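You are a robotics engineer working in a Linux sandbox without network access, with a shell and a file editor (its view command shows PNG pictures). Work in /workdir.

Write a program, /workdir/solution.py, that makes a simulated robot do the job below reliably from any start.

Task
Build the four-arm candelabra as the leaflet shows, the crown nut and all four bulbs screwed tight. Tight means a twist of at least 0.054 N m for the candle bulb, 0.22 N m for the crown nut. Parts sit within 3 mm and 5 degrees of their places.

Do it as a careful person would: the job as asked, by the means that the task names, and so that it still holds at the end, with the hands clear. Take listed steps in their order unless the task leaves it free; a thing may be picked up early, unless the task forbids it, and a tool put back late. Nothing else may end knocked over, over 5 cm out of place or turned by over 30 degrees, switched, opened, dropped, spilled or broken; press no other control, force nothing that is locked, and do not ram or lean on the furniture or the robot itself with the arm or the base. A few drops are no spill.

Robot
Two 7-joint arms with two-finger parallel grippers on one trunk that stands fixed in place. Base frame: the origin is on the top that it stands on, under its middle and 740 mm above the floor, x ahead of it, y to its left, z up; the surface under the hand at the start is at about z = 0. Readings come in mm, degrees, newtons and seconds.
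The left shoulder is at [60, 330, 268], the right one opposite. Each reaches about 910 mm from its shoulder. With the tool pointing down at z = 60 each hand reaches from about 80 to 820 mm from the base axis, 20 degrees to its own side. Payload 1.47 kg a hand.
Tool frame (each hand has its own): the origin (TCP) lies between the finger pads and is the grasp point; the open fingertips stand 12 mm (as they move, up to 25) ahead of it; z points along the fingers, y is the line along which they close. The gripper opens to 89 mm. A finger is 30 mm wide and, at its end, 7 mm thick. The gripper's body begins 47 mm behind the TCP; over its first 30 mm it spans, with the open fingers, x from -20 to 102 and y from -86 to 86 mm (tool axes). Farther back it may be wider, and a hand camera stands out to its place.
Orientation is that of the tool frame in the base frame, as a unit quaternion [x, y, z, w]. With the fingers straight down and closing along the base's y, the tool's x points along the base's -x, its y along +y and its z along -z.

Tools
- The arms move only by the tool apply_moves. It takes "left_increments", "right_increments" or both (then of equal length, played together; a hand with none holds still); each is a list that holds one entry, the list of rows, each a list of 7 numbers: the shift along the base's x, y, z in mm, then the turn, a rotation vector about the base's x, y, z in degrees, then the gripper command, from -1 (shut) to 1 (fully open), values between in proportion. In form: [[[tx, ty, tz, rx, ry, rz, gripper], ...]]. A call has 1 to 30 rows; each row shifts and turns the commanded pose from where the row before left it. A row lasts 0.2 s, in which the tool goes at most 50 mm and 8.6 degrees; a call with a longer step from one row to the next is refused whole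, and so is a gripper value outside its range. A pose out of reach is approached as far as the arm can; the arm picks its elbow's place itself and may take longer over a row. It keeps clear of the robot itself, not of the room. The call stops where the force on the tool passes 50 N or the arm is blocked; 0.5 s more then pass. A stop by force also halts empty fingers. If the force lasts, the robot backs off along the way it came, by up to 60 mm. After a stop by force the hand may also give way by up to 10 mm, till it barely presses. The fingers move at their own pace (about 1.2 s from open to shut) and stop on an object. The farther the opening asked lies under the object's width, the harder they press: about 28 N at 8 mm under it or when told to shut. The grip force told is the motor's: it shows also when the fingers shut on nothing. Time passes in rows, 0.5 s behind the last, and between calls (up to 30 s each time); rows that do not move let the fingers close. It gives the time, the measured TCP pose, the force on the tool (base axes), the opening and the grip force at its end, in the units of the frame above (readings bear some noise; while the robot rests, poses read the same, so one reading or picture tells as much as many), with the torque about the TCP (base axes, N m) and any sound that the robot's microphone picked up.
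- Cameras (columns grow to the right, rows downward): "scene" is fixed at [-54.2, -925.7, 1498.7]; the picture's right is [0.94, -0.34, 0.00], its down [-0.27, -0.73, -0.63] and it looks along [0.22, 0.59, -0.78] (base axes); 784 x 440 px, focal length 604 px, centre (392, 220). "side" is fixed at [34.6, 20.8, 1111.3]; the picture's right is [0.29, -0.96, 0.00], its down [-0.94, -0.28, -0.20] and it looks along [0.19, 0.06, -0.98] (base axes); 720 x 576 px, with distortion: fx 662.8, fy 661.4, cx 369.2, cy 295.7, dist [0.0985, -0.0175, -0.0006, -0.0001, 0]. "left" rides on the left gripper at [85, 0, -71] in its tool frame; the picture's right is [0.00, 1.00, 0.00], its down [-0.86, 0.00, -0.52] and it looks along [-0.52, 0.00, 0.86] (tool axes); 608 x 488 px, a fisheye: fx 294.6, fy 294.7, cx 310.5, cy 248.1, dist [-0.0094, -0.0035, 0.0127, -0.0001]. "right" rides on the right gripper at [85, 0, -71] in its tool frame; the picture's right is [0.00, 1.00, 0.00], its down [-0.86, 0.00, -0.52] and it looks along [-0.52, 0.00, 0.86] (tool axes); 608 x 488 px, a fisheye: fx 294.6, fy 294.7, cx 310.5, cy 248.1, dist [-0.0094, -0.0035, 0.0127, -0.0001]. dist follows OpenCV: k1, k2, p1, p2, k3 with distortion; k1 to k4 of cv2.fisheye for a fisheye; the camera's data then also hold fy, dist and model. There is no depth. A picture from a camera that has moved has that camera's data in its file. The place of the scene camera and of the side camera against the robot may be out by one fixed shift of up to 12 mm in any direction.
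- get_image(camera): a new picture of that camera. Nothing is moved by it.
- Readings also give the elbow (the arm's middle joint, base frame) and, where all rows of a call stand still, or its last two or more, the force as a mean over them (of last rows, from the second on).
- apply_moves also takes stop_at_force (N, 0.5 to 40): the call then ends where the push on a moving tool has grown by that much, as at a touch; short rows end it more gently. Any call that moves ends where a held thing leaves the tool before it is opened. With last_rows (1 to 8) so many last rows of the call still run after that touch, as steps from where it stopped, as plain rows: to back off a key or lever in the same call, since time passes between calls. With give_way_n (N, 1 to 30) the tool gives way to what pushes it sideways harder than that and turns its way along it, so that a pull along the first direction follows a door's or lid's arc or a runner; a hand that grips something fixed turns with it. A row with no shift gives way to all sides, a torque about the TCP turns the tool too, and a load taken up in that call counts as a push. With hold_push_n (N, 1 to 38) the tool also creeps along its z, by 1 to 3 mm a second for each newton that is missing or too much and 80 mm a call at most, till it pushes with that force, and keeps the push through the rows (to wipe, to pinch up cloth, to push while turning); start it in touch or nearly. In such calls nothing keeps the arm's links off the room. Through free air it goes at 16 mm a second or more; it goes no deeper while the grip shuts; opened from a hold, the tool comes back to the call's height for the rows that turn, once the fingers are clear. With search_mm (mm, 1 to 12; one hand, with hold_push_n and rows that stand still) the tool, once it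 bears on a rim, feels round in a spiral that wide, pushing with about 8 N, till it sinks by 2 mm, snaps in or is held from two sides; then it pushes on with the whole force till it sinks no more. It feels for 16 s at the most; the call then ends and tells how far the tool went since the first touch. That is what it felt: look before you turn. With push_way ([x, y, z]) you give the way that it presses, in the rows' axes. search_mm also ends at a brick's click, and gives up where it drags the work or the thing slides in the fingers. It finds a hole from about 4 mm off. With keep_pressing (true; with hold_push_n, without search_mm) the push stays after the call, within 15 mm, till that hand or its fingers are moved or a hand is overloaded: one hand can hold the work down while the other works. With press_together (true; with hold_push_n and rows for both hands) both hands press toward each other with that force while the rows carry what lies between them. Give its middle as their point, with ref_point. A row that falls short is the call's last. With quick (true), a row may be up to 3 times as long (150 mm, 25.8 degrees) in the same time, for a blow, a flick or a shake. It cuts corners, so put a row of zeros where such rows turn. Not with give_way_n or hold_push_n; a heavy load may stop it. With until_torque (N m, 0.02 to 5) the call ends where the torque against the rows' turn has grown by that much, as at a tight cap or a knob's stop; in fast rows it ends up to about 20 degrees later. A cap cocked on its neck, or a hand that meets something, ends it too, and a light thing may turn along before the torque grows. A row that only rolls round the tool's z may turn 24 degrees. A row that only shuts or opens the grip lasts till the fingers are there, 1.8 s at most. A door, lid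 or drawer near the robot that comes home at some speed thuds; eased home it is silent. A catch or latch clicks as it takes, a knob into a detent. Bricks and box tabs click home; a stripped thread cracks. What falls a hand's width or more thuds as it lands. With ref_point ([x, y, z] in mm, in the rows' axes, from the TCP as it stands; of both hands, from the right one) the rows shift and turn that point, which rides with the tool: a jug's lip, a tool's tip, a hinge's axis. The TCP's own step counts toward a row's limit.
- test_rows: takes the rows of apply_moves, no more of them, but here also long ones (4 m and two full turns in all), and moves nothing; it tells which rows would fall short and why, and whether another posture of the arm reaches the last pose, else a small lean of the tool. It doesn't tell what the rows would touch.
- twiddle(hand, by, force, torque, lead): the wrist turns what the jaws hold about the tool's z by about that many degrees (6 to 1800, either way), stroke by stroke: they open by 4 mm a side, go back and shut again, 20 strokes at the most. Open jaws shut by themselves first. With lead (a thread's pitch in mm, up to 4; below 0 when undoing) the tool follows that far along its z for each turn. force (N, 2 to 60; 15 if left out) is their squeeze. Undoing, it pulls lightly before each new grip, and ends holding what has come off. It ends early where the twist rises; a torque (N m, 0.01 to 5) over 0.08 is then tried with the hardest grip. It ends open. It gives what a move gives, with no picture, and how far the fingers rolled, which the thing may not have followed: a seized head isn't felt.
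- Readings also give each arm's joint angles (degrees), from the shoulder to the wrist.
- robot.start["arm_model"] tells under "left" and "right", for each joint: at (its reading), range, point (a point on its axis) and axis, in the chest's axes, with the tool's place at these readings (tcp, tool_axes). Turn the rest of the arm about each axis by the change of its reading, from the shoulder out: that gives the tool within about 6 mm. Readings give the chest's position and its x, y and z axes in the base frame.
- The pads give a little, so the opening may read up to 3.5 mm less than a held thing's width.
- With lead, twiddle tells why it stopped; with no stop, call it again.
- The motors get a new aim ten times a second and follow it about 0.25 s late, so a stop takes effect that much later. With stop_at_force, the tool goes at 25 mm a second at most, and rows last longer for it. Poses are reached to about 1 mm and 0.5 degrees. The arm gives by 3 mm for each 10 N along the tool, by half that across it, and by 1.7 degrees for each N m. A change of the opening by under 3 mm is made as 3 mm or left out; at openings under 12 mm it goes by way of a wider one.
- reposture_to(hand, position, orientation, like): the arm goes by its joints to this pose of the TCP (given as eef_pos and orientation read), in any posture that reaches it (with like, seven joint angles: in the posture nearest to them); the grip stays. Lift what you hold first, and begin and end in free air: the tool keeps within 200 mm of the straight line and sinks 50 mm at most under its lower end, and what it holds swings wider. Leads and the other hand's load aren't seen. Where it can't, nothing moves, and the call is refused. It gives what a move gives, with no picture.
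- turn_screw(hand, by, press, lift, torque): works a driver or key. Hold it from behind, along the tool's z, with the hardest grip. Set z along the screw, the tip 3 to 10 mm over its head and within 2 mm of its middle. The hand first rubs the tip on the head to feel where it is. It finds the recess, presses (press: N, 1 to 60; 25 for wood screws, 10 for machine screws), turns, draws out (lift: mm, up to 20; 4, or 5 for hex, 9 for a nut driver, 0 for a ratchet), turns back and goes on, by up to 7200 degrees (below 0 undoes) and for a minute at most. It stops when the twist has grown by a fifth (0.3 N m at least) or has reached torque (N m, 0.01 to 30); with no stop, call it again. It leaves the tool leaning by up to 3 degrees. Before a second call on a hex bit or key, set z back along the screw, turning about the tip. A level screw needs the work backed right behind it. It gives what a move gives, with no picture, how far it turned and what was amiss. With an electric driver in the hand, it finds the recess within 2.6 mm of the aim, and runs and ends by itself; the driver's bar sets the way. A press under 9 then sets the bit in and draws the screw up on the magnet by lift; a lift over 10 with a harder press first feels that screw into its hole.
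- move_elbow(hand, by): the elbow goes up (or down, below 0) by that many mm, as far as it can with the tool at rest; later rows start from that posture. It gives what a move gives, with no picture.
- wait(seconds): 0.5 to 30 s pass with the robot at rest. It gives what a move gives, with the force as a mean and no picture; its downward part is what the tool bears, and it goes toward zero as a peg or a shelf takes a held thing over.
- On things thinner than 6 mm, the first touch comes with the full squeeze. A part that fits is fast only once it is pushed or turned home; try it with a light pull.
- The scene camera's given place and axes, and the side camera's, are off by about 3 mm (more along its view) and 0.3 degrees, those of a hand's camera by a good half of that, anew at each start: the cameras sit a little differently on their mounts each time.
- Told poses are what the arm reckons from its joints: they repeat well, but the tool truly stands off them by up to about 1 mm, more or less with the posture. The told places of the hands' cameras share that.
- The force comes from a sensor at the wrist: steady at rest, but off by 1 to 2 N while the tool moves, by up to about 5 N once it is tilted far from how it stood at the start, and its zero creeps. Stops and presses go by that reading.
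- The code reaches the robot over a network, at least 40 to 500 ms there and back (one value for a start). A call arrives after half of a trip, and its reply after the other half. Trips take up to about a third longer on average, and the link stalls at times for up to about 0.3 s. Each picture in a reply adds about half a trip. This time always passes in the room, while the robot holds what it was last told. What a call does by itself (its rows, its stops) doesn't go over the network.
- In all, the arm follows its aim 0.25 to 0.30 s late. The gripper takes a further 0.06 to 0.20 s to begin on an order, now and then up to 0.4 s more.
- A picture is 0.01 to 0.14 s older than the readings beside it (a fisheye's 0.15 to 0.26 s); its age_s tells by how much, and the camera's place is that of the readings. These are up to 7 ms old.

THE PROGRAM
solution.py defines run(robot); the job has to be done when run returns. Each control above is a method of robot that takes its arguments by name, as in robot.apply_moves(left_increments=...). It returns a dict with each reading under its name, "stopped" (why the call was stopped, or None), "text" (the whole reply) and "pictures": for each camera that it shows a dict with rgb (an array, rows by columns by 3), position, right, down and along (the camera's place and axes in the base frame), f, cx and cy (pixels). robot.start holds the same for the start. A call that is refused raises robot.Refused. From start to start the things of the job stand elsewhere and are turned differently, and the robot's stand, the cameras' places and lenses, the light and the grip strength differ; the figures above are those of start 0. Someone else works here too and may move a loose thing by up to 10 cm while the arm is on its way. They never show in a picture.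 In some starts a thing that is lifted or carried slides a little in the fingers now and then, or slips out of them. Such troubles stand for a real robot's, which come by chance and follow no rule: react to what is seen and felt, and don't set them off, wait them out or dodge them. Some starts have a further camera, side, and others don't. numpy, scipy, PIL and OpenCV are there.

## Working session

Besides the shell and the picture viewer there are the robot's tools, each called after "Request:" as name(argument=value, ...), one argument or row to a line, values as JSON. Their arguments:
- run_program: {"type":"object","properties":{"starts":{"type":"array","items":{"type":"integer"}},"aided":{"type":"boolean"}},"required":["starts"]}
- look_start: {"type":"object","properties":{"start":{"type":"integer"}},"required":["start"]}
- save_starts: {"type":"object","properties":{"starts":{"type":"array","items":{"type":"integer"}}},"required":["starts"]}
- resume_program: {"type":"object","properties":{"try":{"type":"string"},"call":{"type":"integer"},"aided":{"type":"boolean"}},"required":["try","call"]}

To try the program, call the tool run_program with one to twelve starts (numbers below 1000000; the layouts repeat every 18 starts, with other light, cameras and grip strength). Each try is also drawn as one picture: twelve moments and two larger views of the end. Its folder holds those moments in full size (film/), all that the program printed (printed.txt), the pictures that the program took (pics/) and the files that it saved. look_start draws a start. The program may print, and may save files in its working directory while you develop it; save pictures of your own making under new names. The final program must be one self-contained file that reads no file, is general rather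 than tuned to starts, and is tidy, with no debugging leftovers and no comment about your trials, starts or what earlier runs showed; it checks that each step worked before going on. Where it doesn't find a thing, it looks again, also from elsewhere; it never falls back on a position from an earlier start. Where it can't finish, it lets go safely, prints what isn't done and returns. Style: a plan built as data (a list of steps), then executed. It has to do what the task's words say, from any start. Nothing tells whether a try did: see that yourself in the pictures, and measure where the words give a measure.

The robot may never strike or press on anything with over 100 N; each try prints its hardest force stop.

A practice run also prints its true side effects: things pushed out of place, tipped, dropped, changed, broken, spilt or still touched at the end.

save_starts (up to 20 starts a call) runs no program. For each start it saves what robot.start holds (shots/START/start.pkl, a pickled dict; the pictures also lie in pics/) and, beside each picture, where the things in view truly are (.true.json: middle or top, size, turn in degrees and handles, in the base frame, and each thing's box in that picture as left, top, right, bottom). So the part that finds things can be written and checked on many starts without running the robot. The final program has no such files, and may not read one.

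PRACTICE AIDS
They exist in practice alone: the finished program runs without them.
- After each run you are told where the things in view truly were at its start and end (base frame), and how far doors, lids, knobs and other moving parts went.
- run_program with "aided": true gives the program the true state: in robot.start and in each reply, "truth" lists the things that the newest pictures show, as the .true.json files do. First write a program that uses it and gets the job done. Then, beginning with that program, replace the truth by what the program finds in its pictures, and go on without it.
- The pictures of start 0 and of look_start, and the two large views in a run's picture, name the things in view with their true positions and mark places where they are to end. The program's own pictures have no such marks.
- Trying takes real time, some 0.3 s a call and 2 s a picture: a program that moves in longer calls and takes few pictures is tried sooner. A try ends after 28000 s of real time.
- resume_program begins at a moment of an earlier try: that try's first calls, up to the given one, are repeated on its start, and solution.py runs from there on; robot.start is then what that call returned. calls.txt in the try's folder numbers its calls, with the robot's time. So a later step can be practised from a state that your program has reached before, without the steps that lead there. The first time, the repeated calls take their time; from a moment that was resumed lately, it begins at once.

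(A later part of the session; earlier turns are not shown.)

Request:
run_program(
  starts=[11,14,0,17,1,2,3,4,5,6],
)

```text
start 11: the program ran to its end; ended at 2050 s after 1091 calls; force stops 0; side effects: none; picture: runs/030_start11/film.png
truly, at the start (base frame, mm): candelabra stand middle [358.0, 116.0, 55.0], turned -23.0 degrees; candelabra arm middle [418.0, 529.0, 54.0], turned 170.0 degrees; enamel drip cup middle [126.0, 446.0, 7.0], turned -109.0 degrees; candle sleeve middle [233.0, -62.0, 19.0], turned -60.0 degrees; candelabra arm middle [407.0, 470.0, 54.0], turned 170.0 degrees; enamel drip cup middle [232.0, 441.0, 7.0], turned -106.0 degrees; candle sleeve middle [362.0, -88.0, 19.0], turned -117.0 degrees; candelabra arm middle [396.0, 411.0, 54.0], turned 170.0 degrees; enamel drip cup middle [152.0, 227.0, 7.0], turned -58.0 degrees; candle sleeve middle [311.0, -195.0, 19.0], turned -112.0 degrees; candelabra arm middle [385.0, 352.0, 54.0], turned 170.0 degrees; enamel drip cup middle [265.0, 297.0, 7.0], turned -66.0 degrees; candle sleeve middle [294.0, -251.0, 19.0], turned -69.0 degrees; candle bulb middle [452.0, -105.0, 51.0], turned 92.0 degrees; candle bulb middle [454.0, -165.0, 51.0], turned 92.0 degrees; candle bulb middle [456.0, -225.0, 51.0], turned 92.0 degrees
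truly, at the end (base frame, mm): candelabra stand middle [320.0, 173.0, 55.0], turned -22.0 degrees; candelabra arm middle [384.0, 148.0, 104.0], turned -22.0 degrees; enamel drip cup middle [220.0, 215.0, 111.0], turned 108.0 degrees; candle sleeve middle [362.0, 274.0, 127.0], turned 68.0 degrees; candelabra arm middle [257.0, 200.0, 104.0], turned 157.0 degrees; enamel drip cup middle [279.0, 73.0, 111.0], turned 36.0 degrees; candle sleeve middle [421.0, 134.0, 127.0], turned -78.0 degrees; candelabra arm middle [346.0, 237.0, 104.0], turned 68.0 degrees; enamel drip cup middle [362.0, 274.0, 111.0], turned 9.0 degrees; candle sleeve middle [220.0, 216.0, 127.0], turned -59.0 degrees; candelabra arm middle [294.0, 110.0, 104.0], turned -113.0 degrees; enamel drip cup middle [422.0, 134.0, 111.0], turned 121.0 degrees; candle sleeve middle [279.0, 73.0, 127.0], turned 90.0 degrees; candle bulb middle [362.0, 274.0, 173.0], turned -33.0 degrees; candle bulb middle [279.0, 73.0, 172.0], turned -95.0 degrees; candle bulb middle [220.0, 216.0, 172.0], turned -140.0 degrees
{}
The candelabra is built.

start 14: the program ran to its end; ended at 784 s after 692 calls; force stops 0; side effects: none; picture: runs/030_start14/film.png
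truly, at the start (base frame, mm): candelabra stand middle [379.0, 181.0, 55.0], turned -115.0 degrees; candelabra arm middle [712.0, 446.0, 54.0], turned 132.0 degrees; enamel drip cup middle [502.0, 594.0, 7.0], turned -170.0 degrees; candle sleeve middle [242.0, 96.0, 19.0], turned -169.0 degrees; candelabra arm middle [667.0, 406.0, 54.0], turned 132.0 degrees; enamel drip cup middle [440.0, 478.0, 7.0], turned -139.0 degrees; candle sleeve middle [187.0, 11.0, 19.0], turned -135.0 degrees; candelabra arm middle [623.0, 366.0, 54.0], turned 132.0 degrees; enamel drip cup middle [376.0, 439.0, 7.0], turned -150.0 degrees; candle sleeve middle [103.0, 53.0, 19.0], turned -127.0 degrees; candelabra arm middle [578.0, 326.0, 54.0], turned 132.0 degrees; enamel drip cup middle [428.0, 336.0, 7.0], turned -153.0 degrees; candle sleeve middle [78.0, -83.0, 19.0], turned -125.0 degrees; candle bulb middle [311.0, 8.0, 51.0], turned 61.0 degrees; candle bulb middle [282.0, -44.0, 51.0], turned 61.0 degrees; candle bulb middle [253.0, -97.0, 51.0], turned 61.0 degrees
truly, at the end (base frame, mm): candelabra stand middle [379.0, 181.0, 55.0], turned -115.0 degrees; candelabra arm middle [575.0, 193.0, 11.0], turned -27.0 degrees; enamel drip cup middle [502.0, 594.0, 7.0], turned -170.0 degrees; candle sleeve middle [242.0, 96.0, 19.0], turned -169.0 degrees; candelabra arm middle [349.0, 119.0, 103.0], turned -115.0 degrees; enamel drip cup middle [440.0, 478.0, 7.0], turned -139.0 degrees; candle sleeve middle [187.0, 11.0, 19.0], turned -135.0 degrees; candelabra arm middle [408.0, 244.0, 103.0], turned 65.0 degrees; enamel drip cup middle [376.0, 439.0, 7.0], turned -150.0 degrees; candle sleeve middle [103.0, 53.0, 19.0], turned -127.0 degrees; candelabra arm middle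 [316.0, 210.0, 103.0], turned 155.0 degrees; enamel drip cup middle [428.0, 336.0, 7.0], turned -153.0 degrees; candle sleeve middle [78.0, -83.0, 19.0], turned -125.0 degrees; candle bulb middle [311.0, 8.0, 51.0], turned 61.0 degrees; candle bulb middle [282.0, -44.0, 51.0], turned 61.0 degrees; candle bulb middle [253.0, -97.0, 51.0], turned 61.0 degrees
{}
set in arm 4: the arm slipped out of the fingers
set in arm 4: no arm is in reach
set in arm 4: no arm is in reach
set in arm 4: no arm is in reach
set in arm 4: no arm is in reach
set in arm 4: no arm is in reach
set in arm 4: no arm is in reach
Not done: set in arm 4; set on the crown nut; screw the crown nut tight; set on drip cup 1; set on drip cup 2; set on drip cup 3; set on drip cup 4; set on sleeve 1; set on sleeve 2; set on sleeve 3; set on sleeve 4; set in bulb 1; screw bulb 1 tight; set in bulb 2; screw bulb 2 tight; set in bulb 3; screw bulb 3 tight; set in bulb 4; screw bulb 4 tight

start 0: the program ran to its end; ended at 2415 s after 1531 calls; force stops 0; side effects: none; picture: runs/030_start0/film.png
truly, at the start (base frame, mm): candelabra stand middle [327.0, 80.0, 55.0], turned -72.0 degrees; candelabra arm middle [408.0, 494.0, 54.0], turned 169.0 degrees; enamel drip cup middle [209.0, 514.0, 7.0], turned -101.0 degrees; candle sleeve middle [470.0, 32.0, 19.0], turned -80.0 degrees; candelabra arm middle [396.0, 435.0, 54.0], turned 169.0 degrees; enamel drip cup middle [153.0, 408.0, 7.0], turned -115.0 degrees; candle sleeve middle [340.0, -88.0, 19.0], turned -114.0 degrees; candelabra arm middle [385.0, 377.0, 54.0], turned 169.0 degrees; enamel drip cup middle [140.0, 229.0, 7.0], turned -115.0 degrees; candle sleeve middle [331.0, -194.0, 19.0], turned -91.0 degrees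; candelabra arm middle [373.0, 318.0, 54.0], turned 169.0 degrees; enamel drip cup middle [315.0, 218.0, 7.0], turned -85.0 degrees; candle sleeve middle [239.0, -206.0, 19.0], turned -80.0 degrees; candle bulb middle [448.0, -119.0, 51.0], turned 79.0 degrees; candle bulb middle [437.0, -178.0, 51.0], turned 79.0 degrees; candle bulb middle [426.0, -237.0, 51.0], turned 79.0 degrees
truly, at the end (base frame, mm): candelabra stand middle [274.0, 107.0, 55.0], turned -73.0 degrees; candelabra arm middle [294.0, 41.0, 104.0], turned -73.0 degrees; enamel drip cup middle [170.0, 76.0, 111.0], turned 7.0 degrees; candle sleeve middle [379.0, 139.0, 127.0], turned -78.0 degrees; candelabra arm middle [254.0, 173.0, 104.0], turned 106.0 degrees; enamel drip cup middle [305.0, 3.0, 111.0], turned 6.0 degrees; candle sleeve middle [306.0, 3.0, 127.0], turned -38.0 degrees; candelabra arm middle [340.0, 127.0, 104.0], turned 16.0 degrees; enamel drip cup middle [243.0, 211.0, 111.0], turned -53.0 degrees; candle sleeve middle [169.0, 76.0, 127.0], turned 179.0 degrees; candelabra arm middle [208.0, 87.0, 104.0], turned -164.0 degrees; enamel drip cup middle [379.0, 138.0, 111.0], turned 127.0 degrees; candle sleeve middle [242.0, 211.0, 127.0], turned -108.0 degrees; candle bulb middle [379.0, 138.0, 172.0], turned -53.0 degrees; candle bulb middle [306.0, 2.0, 173.0], turned -128.0 degrees; candle bulb middle [169.0, 76.0, 173.0], turned 51.0 degrees
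{'to': (270, 110), 'stay': 1}
set on sleeve 1: the sleeve is not where it was
set on sleeve 4: the right hand was held up
set on sleeve 4: the right hand was held up
set on sleeve 4: the right hand was held up
The candelabra is built.

start 17: the program ran to its end; ended at 2228 s after 1226 calls; force stops 0; side effects: none; picture: runs/030_start17/film.png
truly, at the start (base frame, mm): candelabra stand middle [315.0, 22.0, 55.0], turned -76.0 degrees; candelabra arm middle [412.0, 369.0, 54.0], turned -175.0 degrees; enamel drip cup middle [162.0, 409.0, 7.0], turned -53.0 degrees; candle sleeve middle [319.0, -100.0, 19.0], turned -60.0 degrees; candelabra arm middle [416.0, 309.0, 54.0], turned -175.0 degrees; enamel drip cup middle [146.0, 209.0, 7.0], turned -62.0 degrees; candle sleeve middle [273.0, -299.0, 19.0], turned -92.0 degrees; candelabra arm middle [421.0, 250.0, 54.0], turned -175.0 degrees; enamel drip cup middle [257.0, 256.0, 7.0], turned -85.0 degrees; candle sleeve middle [220.0, -325.0, 19.0], turned -87.0 degrees; candelabra arm middle [426.0, 190.0, 54.0], turned -175.0 degrees; enamel drip cup middle [247.0, 170.0, 7.0], turned -108.0 degrees; candle sleeve middle [327.0, -300.0, 19.0], turned -84.0 degrees; candle bulb middle [442.0, -156.0, 51.0], turned 77.0 degrees; candle bulb middle [428.0, -215.0, 51.0], turned 77.0 degrees; candle bulb middle [415.0, -273.0, 51.0], turned 77.0 degrees
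truly, at the end (base frame, mm): candelabra stand middle [238.0, 35.0, 55.0], turned -74.0 degrees; candelabra arm middle [171.0, 17.0, 104.0], turned -165.0 degrees; enamel drip cup middle [267.0, -71.0, 111.0], turned -141.0 degrees; candle sleeve middle [343.0, 64.0, 127.0], turned 0.0 degrees; candelabra arm middle [256.0, -31.0, 104.0], turned -74.0 degrees; enamel drip cup middle [210.0, 140.0, 111.0], turned 73.0 degrees; candle sleeve middle [133.0, 6.0, 127.0], turned -61.0 degrees; candelabra arm middle [304.0, 53.0, 104.0], turned 15.0 degrees; enamel drip cup middle [132.0, 6.0, 111.0], turned -145.0 degrees; candle sleeve middle [209.0, 140.0, 127.0], turned -57.0 degrees; candelabra arm middle [220.0, 101.0, 104.0], turned 105.0 degrees; enamel drip cup middle [342.0, 64.0, 111.0], turned 43.0 degrees; candle sleeve middle [267.0, -70.0, 127.0], turned 37.0 degrees; candle bulb middle [209.0, 140.0, 173.0], turned -87.0 degrees; candle bulb middle [343.0, 64.0, 172.0], turned 154.0 degrees; candle bulb middle [132.0, 6.0, 173.0], turned 33.0 degrees
{'to': (235, 35)}
set on drip cup 2: the fingers did not close on the part
The candelabra is built.

start 1: the program ran to its end; ended at 2796 s after 1663 calls; force stops 0; side effects: none; picture: runs/030_start1/film.png
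truly, at the start (base frame, mm): candelabra stand middle [334.0, -14.0, 55.0], turned -31.0 degrees; candelabra arm middle [417.0, 390.0, 54.0], turned 163.0 degrees; enamel drip cup middle [150.0, 274.0, 7.0], turned -103.0 degrees; candle sleeve middle [281.0, -159.0, 19.0], turned -70.0 degrees; candelabra arm middle [399.0, 333.0, 54.0], turned 163.0 degrees; enamel drip cup middle [248.0, 369.0, 7.0], turned -80.0 degrees; candle sleeve middle [200.0, -222.0, 19.0], turned -103.0 degrees; candelabra arm middle [382.0, 275.0, 54.0], turned 163.0 degrees; enamel drip cup middle [164.0, 140.0, 7.0], turned -113.0 degrees; candle sleeve middle [242.0, -283.0, 19.0], turned -82.0 degrees; candelabra arm middle [365.0, 218.0, 54.0], turned 163.0 degrees; enamel drip cup middle [239.0, 184.0, 7.0], turned -84.0 degrees; candle sleeve middle [344.0, -341.0, 19.0], turned -72.0 degrees; candle bulb middle [441.0, -206.0, 51.0], turned 80.0 degrees; candle bulb middle [431.0, -265.0, 51.0], turned 80.0 degrees; candle bulb middle [420.0, -325.0, 51.0], turned 80.0 degrees
truly, at the end (base frame, mm): candelabra stand middle [333.0, -14.0, 55.0], turned -31.0 degrees; candelabra arm middle [392.0, -50.0, 104.0], turned -31.0 degrees; enamel drip cup middle [241.0, 43.0, 111.0], turned -30.0 degrees; candle sleeve middle [276.0, -107.0, 127.0], turned 137.0 degrees; candelabra arm middle [275.0, 21.0, 104.0], turned 148.0 degrees; enamel drip cup middle [276.0, -107.0, 111.0], turned -84.0 degrees; candle sleeve middle [390.0, 79.0, 127.0], turned -75.0 degrees; candelabra arm middle [297.0, -73.0, 104.0], turned -122.0 degrees; enamel drip cup middle [390.0, 79.0, 111.0], turned 156.0 degrees; candle sleeve middle [427.0, -70.0, 127.0], turned -68.0 degrees; candelabra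 arm middle [369.0, 44.0, 104.0], turned 59.0 degrees; enamel drip cup middle [427.0, -70.0, 111.0], turned 80.0 degrees; candle sleeve middle [241.0, 43.0, 127.0], turned -24.0 degrees; candle bulb middle [275.0, -107.0, 173.0], turned -10.0 degrees; candle bulb middle [240.0, 43.0, 173.0], turned 170.0 degrees; candle bulb middle [427.0, -71.0, 172.0], turned -26.0 degrees
{'sleeve1': 'mid', 'bulb2': 'mid'}
set on sleeve 1: dropped on purpose
set in bulb 2: dropped on purpose
set in bulb 4: no bulb is in reach
set in bulb 4: no bulb is in reach
set in bulb 4: no bulb is in reach
set in bulb 4: no bulb is in reach
set in bulb 4: no bulb is in reach
set in bulb 4: no bulb is in reach
set in bulb 4: no bulb is in reach
Not done: set in bulb 4; screw bulb 4 tight

start 2: the program ran to its end; ended at 1982 s after 1450 calls; force stops 0; side effects: none; picture: runs/030_start2/film.png
truly, at the start (base frame, mm): candelabra stand middle [313.0, 23.0, 55.0], turned -74.0 degrees; candelabra arm middle [405.0, 363.0, 54.0], turned -178.0 degrees; enamel drip cup middle [164.0, 290.0, 7.0], turned -73.0 degrees; candle sleeve middle [360.0, -142.0, 19.0], turned -84.0 degrees; candelabra arm middle [408.0, 303.0, 54.0], turned -178.0 degrees; enamel drip cup middle [127.0, 205.0, 7.0], turned -118.0 degrees; candle sleeve middle [322.0, -260.0, 19.0], turned -73.0 degrees; candelabra arm middle [410.0, 244.0, 54.0], turned -178.0 degrees; enamel drip cup middle [281.0, 253.0, 7.0], turned -81.0 degrees; candle sleeve middle [343.0, -189.0, 19.0], turned -97.0 degrees; candelabra arm middle [413.0, 184.0, 54.0], turned -178.0 degrees; enamel drip cup middle [234.0, 182.0, 7.0], turned -86.0 degrees; candle sleeve middle [304.0, -410.0, 19.0], turned -94.0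 degrees; candle bulb middle [467.0, -127.0, 51.0], turned 86.0 degrees; candle bulb middle [463.0, -187.0, 51.0], turned 86.0 degrees; candle bulb middle [458.0, -247.0, 51.0], turned 86.0 degrees
truly, at the end (base frame, mm): candelabra stand middle [313.0, 23.0, 55.0], turned -74.0 degrees; candelabra arm middle [331.0, -43.0, 104.0], turned -75.0 degrees; enamel drip cup middle [341.0, -82.0, 111.0], turned 109.0 degrees; candle sleeve middle [418.0, 52.0, 127.0], turned -128.0 degrees; candelabra arm middle [379.0, 41.0, 104.0], turned 15.0 degrees; enamel drip cup middle [209.0, -7.0, 111.0], turned -40.0 degrees; candle sleeve middle [208.0, -7.0, 127.0], turned 125.0 degrees; candelabra arm middle [247.0, 4.0, 104.0], turned -164.0 degrees; enamel drip cup middle [283.0, 128.0, 111.0], turned -120.0 degrees; candle sleeve middle [341.0, -82.0, 127.0], turned -141.0 degrees; candelabra arm middle [294.0, 89.0, 104.0], turned 106.0 degrees; enamel drip cup middle [418.0, 51.0, 111.0], turned 94.0 degrees; candle sleeve middle [154.0, -335.0, 19.0], turned -91.0 degrees; candle bulb middle [467.0, -127.0, 51.0], turned 86.0 degrees; candle bulb middle [463.0, -187.0, 51.0], turned 86.0 degrees; candle bulb middle [458.0, -247.0, 51.0], turned 86.0 degrees
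{'sleeve3': 'mid', 'bulb1': 'low'}
set on sleeve 3: dropped on purpose
set on sleeve 4: no sleeve is in reach
set on sleeve 4: no sleeve is in reach
set on sleeve 4: no sleeve is in reach
set on sleeve 4: no sleeve is in reach
set on sleeve 4: no sleeve is in reach
set on sleeve 4: no sleeve is in reach
set on sleeve 4: no sleeve is in reach
Not done: set on sleeve 4; set in bulb 1; screw bulb 1 tight; set in bulb 2; screw bulb 2 tight; set in bulb 3; screw bulb 3 tight; set in bulb 4; screw bulb 4 tight

start 3: the program ran to its end; ended at 1254 s after 986 calls; force stops 0; side effects: none; picture: runs/030_start3/film.png
truly, at the start (base frame, mm): candelabra stand middle [297.0, 37.0, 55.0], turned -38.0 degrees; candelabra arm middle [358.0, 375.0, 54.0], turned -179.0 degrees; enamel drip cup middle [112.0, 423.0, 7.0], turned -65.0 degrees; candle sleeve middle [261.0, -159.0, 19.0], turned -68.0 degrees; candelabra arm middle [359.0, 316.0, 54.0], turned -179.0 degrees; enamel drip cup middle [209.0, 393.0, 7.0], turned -119.0 degrees; candle sleeve middle [235.0, -245.0, 19.0], turned -112.0 degrees; candelabra arm middle [361.0, 256.0, 54.0], turned -179.0 degrees; enamel drip cup middle [98.0, 177.0, 7.0], turned -94.0 degrees; candle sleeve middle [171.0, -285.0, 19.0], turned -92.0 degrees; candelabra arm middle [362.0, 196.0, 54.0], turned -179.0 degrees; enamel drip cup middle [239.0, 196.0, 7.0], turned -71.0 degrees; candle sleeve middle [255.0, -362.0, 19.0], turned -72.0 degrees; candle bulb middle [415.0, -141.0, 51.0], turned 67.0 degrees; candle bulb middle [392.0, -196.0, 51.0], turned 67.0 degrees; candle bulb middle [369.0, -251.0, 51.0], turned 67.0 degrees
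truly, at the end (base frame, mm): candelabra stand middle [297.0, 37.0, 55.0], turned -38.0 degrees; candelabra arm middle [242.0, 80.0, 103.0], turned 142.0 degrees; enamel drip cup middle [112.0, 423.0, 7.0], turned -65.0 degrees; candle sleeve middle [261.0, -159.0, 19.0], turned -68.0 degrees; candelabra arm middle [255.0, -17.0, 103.0], turned -128.0 degrees; enamel drip cup middle [209.0, 393.0, 7.0], turned -119.0 degrees; candle sleeve middle [235.0, -245.0, 19.0], turned -112.0 degrees; candelabra arm middle [327.0, 257.0, 21.0], turned -140.0 degrees; enamel drip cup middle [98.0, 177.0, 7.0], turned -94.0 degrees; candle sleeve middle [171.0, -285.0, 19.0], turned -92.0 degrees; candelabra arm middle [339.0, 92.0, 103.0], turned 52.0 degrees; enamel drip cup middle [239.0, 196.0, 7.0], turned -71.0 degrees; candle sleeve middle [255.0, -362.0, 19.0], turned -72.0 degrees; candle bulb middle [415.0, -141.0, 51.0], turned 67.0 degrees; candle bulb middle [392.0, -196.0, 51.0], turned 67.0 degrees; candle bulb middle [369.0, -251.0, 51.0], turned 67.0 degrees
{'arm2': 'mid', 'bulb4': 'mid'}
set in arm 2: dropped on purpose
set in arm 4: no arm is in reach
set in arm 4: no arm is in reach
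set in arm 4: no arm is in reach
set in arm 4: no arm is in reach
set in arm 4: no arm is in reach
set in arm 4: no arm is in reach
set in arm 4: no arm is in reach
Not done: set in arm 4; set on the crown nut; screw the crown nut tight; set on drip cup 1; set on drip cup 2; set on drip cup 3; set on drip cup 4; set on sleeve 1; set on sleeve 2; set on sleeve 3; set on sleeve 4; set in bulb 1; screw bulb 1 tight; set in bulb 2; screw bulb 2 tight; set in bulb 3; screw bulb 3 tight; set in bulb 4; screw bulb 4 tight

start 4: the program ran to its end; ended at 1616 s after 1289 calls; force stops 0; side effects: none; picture: runs/030_start4/film.png
truly, at the start (base frame, mm): candelabra stand middle [259.0, 12.0, 55.0], turned -21.0 degrees; candelabra arm middle [355.0, 397.0, 54.0], turned 172.0 degrees; enamel drip cup middle [114.0, 485.0, 7.0], turned -118.0 degrees; candle sleeve middle [220.0, -131.0, 19.0], turned -121.0 degrees; candelabra arm middle [347.0, 337.0, 54.0], turned 172.0 degrees; enamel drip cup middle [161.0, 361.0, 7.0], turned -85.0 degrees; candle sleeve middle [269.0, -150.0, 19.0], turned -90.0 degrees; candelabra arm middle [339.0, 278.0, 54.0], turned 172.0 degrees; enamel drip cup middle [129.0, 221.0, 7.0], turned -92.0 degrees; candle sleeve middle [151.0, -230.0, 19.0], turned -58.0 degrees; candelabra arm middle [330.0, 218.0, 54.0], turned 172.0 degrees; enamel drip cup middle [210.0, 199.0, 7.0], turned -83.0 degrees; candle sleeve middle [320.0, -300.0, 19.0], turned -115.0 degrees; candle bulb middle [410.0, -124.0, 51.0], turned 94.0 degrees; candle bulb middle [414.0, -184.0, 51.0], turned 94.0 degrees; candle bulb middle [418.0, -244.0, 51.0], turned 94.0 degrees
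truly, at the end (base frame, mm): candelabra stand middle [259.0, 11.0, 55.0], turned -21.0 degrees; candelabra arm middle [324.0, -13.0, 103.0], turned -21.0 degrees; enamel drip cup middle [114.0, 485.0, 7.0], turned -118.0 degrees; candle sleeve middle [220.0, -131.0, 19.0], turned -121.0 degrees; candelabra arm middle [195.0, 36.0, 103.0], turned 159.0 degrees; enamel drip cup middle [161.0, 361.0, 7.0], turned -85.0 degrees; candle sleeve middle [269.0, -150.0, 19.0], turned -90.0 degrees; candelabra arm middle [234.0, -53.0, 105.0], turned -111.0 degrees; enamel drip cup middle [129.0, 221.0, 7.0], turned -92.0 degrees; candle sleeve middle [151.0, -230.0, 19.0], turned -58.0 degrees; candelabra arm middle [334.0, 260.0, 34.0], turned -169.0 degrees; enamel drip cup middle [210.0, 199.0, 7.0], turned -83.0 degrees; candle sleeve middle [320.0, -300.0, 19.0], turned -115.0 degrees; candle bulb middle [410.0, -124.0, 51.0], turned 94.0 degrees; candle bulb middle [414.0, -184.0, 51.0], turned 94.0 degrees; candle bulb middle [418.0, -244.0, 51.0], turned 94.0 degrees
{'arm1': 'low', 'sleeve2': 'low'}
set in arm 1: dropped on purpose
set in arm 3: the arm did not go in
set in arm 3: the arm did not stay on its seat
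set in arm 4: no arm is in reach
set in arm 4: no arm is in reach
set in arm 4: no arm is in reach
set in arm 4: no arm is in reach
set in arm 4: no arm is in reach
set in arm 4: no arm is in reach
set in arm 4: no arm is in reach
Not done: set in arm 4; set on the crown nut; screw the crown nut tight; set on drip cup 1; set on drip cup 2; set on drip cup 3; set on drip cup 4; set on sleeve 1; set on sleeve 2; set on sleeve 3; set on sleeve 4; set in bulb 1; screw bulb 1 tight; set in bulb 2; screw bulb 2 tight; set in bulb 3; screw bulb 3 tight; set in bulb 4; screw bulb 4 tight

start 5: the program ran to its end; ended at 1240 s after 1085 calls; force stops 0; side effects: none; picture: runs/030_start5/film.png
truly, at the start (base frame, mm): candelabra stand middle [309.0, 9.0, 55.0], turned -30.0 degrees; candelabra arm middle [398.0, 414.0, 54.0], turned -175.0 degrees; enamel drip cup middle [177.0, 432.0, 7.0], turned -86.0 degrees; candle sleeve middle [323.0, -220.0, 19.0], turned -94.0 degrees; candelabra arm middle [404.0, 354.0, 54.0], turned -175.0 degrees; enamel drip cup middle [175.0, 278.0, 7.0], turned -80.0 degrees; candle sleeve middle [274.0, -275.0, 19.0], turned -73.0 degrees; candelabra arm middle [409.0, 295.0, 54.0], turned -175.0 degrees; enamel drip cup middle [323.0, 154.0, 7.0], turned -106.0 degrees; candle sleeve middle [236.0, -335.0, 19.0], turned -86.0 degrees; candelabra arm middle [415.0, 235.0, 54.0], turned -175.0 degrees; enamel drip cup middle [164.0, 130.0, 7.0], turned -102.0 degrees; candle sleeve middle [230.0, -406.0, 19.0], turned -53.0 degrees; candle bulb middle [465.0, -158.0, 51.0], turned 70.0 degrees; candle bulb middle [444.0, -214.0, 51.0], turned 70.0 degrees; candle bulb middle [423.0, -271.0, 51.0], turned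 70.0 degrees
truly, at the end (base frame, mm): candelabra stand middle [309.0, 9.0, 55.0], turned -30.0 degrees; candelabra arm middle [344.0, 69.0, 103.0], turned 60.0 degrees; enamel drip cup middle [177.0, 432.0, 7.0], turned -86.0 degrees; candle sleeve middle [352.0, -332.0, 19.0], turned -55.0 degrees; candelabra arm middle [249.0, 43.0, 103.0], turned 150.0 degrees; enamel drip cup middle [175.0, 278.0, 7.0], turned -80.0 degrees; candle sleeve middle [274.0, -275.0, 19.0], turned -73.0 degrees; candelabra arm middle [370.0, -25.0, 103.0], turned -30.0 degrees; enamel drip cup middle [323.0, 154.0, 7.0], turned -106.0 degrees; candle sleeve middle [236.0, -335.0, 19.0], turned -86.0 degrees; candelabra arm middle [275.0, -51.0, 103.0], turned -120.0 degrees; enamel drip cup middle [164.0, 130.0, 7.0], turned -102.0 degrees; candle sleeve middle [230.0, -406.0, 19.0], turned -53.0 degrees; candle bulb middle [465.0, -158.0, 51.0], turned 70.0 degrees; candle bulb middle [444.0, -214.0, 51.0], turned 70.0 degrees; candle bulb middle [423.0, -271.0, 51.0], turned 70.0 degrees
{'arm4': 'back', 'nut1': 'mid', 'cup2': 'mid', 'sleeve4': 'back', 'bulb1': 'back', 'bulb3': 'aside'}
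set in arm 4: put back on purpose
set on the crown nut: dropped on purpose
set on the crown nut: no crown nut is in reach
set on the crown nut: no crown nut is in reach
set on the crown nut: no crown nut is in reach
set on the crown nut: no crown nut is in reach
set on the crown nut: no crown nut is in reach
set on the crown nut: no crown nut is in reach
Not done: set on the crown nut; screw the crown nut tight; set on drip cup 1; set on drip cup 2; set on drip cup 3; set on drip cup 4; set on sleeve 1; set on sleeve 2; set on sleeve 3; set on sleeve 4; set in bulb 1; screw bulb 1 tight; set in bulb 2; screw bulb 2 tight; set in bulb 3; screw bulb 3 tight; set in bulb 4; screw bulb 4 tight

start 6: the program ran to its end; ended at 1983 s after 1125 calls; force stops 0; side effects: none; picture: runs/030_start6/film.png
truly, at the start (base frame, mm): candelabra stand middle [357.0, 87.0, 55.0], turned -67.0 degrees; candelabra arm middle [404.0, 420.0, 54.0], turned 169.0 degrees; enamel drip cup middle [146.0, 408.0, 7.0], turned -108.0 degrees; candle sleeve middle [376.0, -59.0, 19.0], turned -77.0 degrees; candelabra arm middle [393.0, 361.0, 54.0], turned 169.0 degrees; enamel drip cup middle [251.0, 456.0, 7.0], turned -111.0 degrees; candle sleeve middle [307.0, -84.0, 19.0], turned -119.0 degrees; candelabra arm middle [381.0, 303.0, 54.0], turned 169.0 degrees; enamel drip cup middle [242.0, 377.0, 7.0], turned -91.0 degrees; candle sleeve middle [394.0, -125.0, 19.0], turned -105.0 degrees; candelabra arm middle [370.0, 244.0, 54.0], turned 169.0 degrees; enamel drip cup middle [239.0, 233.0, 7.0], turned -110.0 degrees; candle sleeve middle [364.0, -278.0, 19.0], turned -102.0 degrees; candle bulb middle [459.0, -141.0, 51.0], turned 94.0 degrees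; candle bulb middle [463.0, -201.0, 51.0], turned 94.0 degrees; candle bulb middle [467.0, -261.0, 51.0], turned 94.0 degrees
truly, at the end (base frame, mm): candelabra stand middle [357.0, 86.0, 55.0], turned -67.0 degrees; candelabra arm middle [330.0, 150.0, 104.0], turned 113.0 degrees; enamel drip cup middle [257.0, 43.0, 111.0], turned 110.0 degrees; candle sleeve middle [458.0, 129.0, 127.0], turned -24.0 degrees; candelabra arm middle [384.0, 23.0, 104.0], turned -67.0 degrees; enamel drip cup middle [315.0, 187.0, 111.0], turned -103.0 degrees; candle sleeve middle [257.0, 43.0, 127.0], turned 144.0 degrees; candelabra arm middle [294.0, 59.0, 104.0], turned -157.0 degrees; enamel drip cup middle [400.0, -14.0, 111.0], turned -52.0 degrees; candle sleeve middle [400.0, -14.0, 127.0], turned -113.0 degrees; candelabra arm middle [420.0, 113.0, 104.0], turned 23.0 degrees; enamel drip cup middle [458.0, 129.0, 111.0], turned 168.0 degrees; candle sleeve middle [315.0, 187.0, 127.0], turned 128.0 degrees; candle bulb middle [400.0, -14.0, 172.0], turned -18.0 degrees; candle bulb middle [457.0, 129.0, 173.0], turned -92.0 degrees; candle bulb middle [257.0, 43.0, 172.0], turned 21.0 degrees
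{'arm3': 'aside', 'bulb2': 'low'}
set in arm 3: put aside on purpose
set in bulb 2: dropped on purpose
The candelabra is built.
```

```bash
cd /workdir; ls; cat mk.sh; wc -l src/*; ls runs | tail -40; ls dev
```

```text
dev
dump.py
mk.sh
pics
runs
shots
solution.py
src
start0
v
#!/bin/bash
# usage: mk.sh upto extra   -> dev solution.py
cd /workdir
( for f in src/?_*.py; do b=$(basename $f); [[ "${b:0:1}" > "$1" ]] || cat $f; done; cat src/dev_hooks.py; [ -n "$2" ] && cat $2 ) > solution.py
python3 -m py_compile solution.py && rm -rf __pycache__
  168 src/a_geometry.py
  145 src/b_shapes.py
   82 src/c_view.py
  226 src/d_vision.py
   16 src/dev_hooks.py
  235 src/e_hand.py
  238 src/f_cell.py
  192 src/g_plan.py
  449 src/h_job.py
 1751 total
020_start1
021_start1
021_start2
022_start10
022_start3
022_start4
022_start5
022_start6
022_start7
022_start8
022_start9
023_start9
024_start9
025_start7
025_start8
025_start9
026_start0
027_start0
027_start13
027_start2
027_start5
028_start0
028_start11
028_start12
028_start13
028_start14
028_start15
028_start16
028_start17
029_start1
030_start0
030_start1
030_start11
030_start14
030_start17
030_start2
030_start3
030_start4
030_start5
030_start6
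base.py
core.py
dv.py
dv2.py
ed.py
exp10.py
exp11.py
exp12.py
exp13.py
exp14.py
exp15.py
exp16.py
exp9.py
fk.py
g1.py
g2.py
hand0.py
hook_drop.py
j.py
k1.py
l1.py
l2.py
lib.py
m1.py
m2.py
m3.py
m4.py
m5.py
m6.py
mkx.py
mont.py
p1.py
p2.py
r1.py
r2.py
refine.py
s0.py
s1.py
s2.py
s3.py
s4.py
s5.py
s6.py
src_bak_021
src_bak_022
src_bak_025
src_bak_027
t1.py
t10.py
t11.py
t2.py
t3.py
t4.py
t5.py
t6.py
t7.py
t8.py
t9.py
u1.py
u2.py
u3.py
u4.py
u5.py
u6.py
u7.py
u8.py
u9.py
vis.py
```

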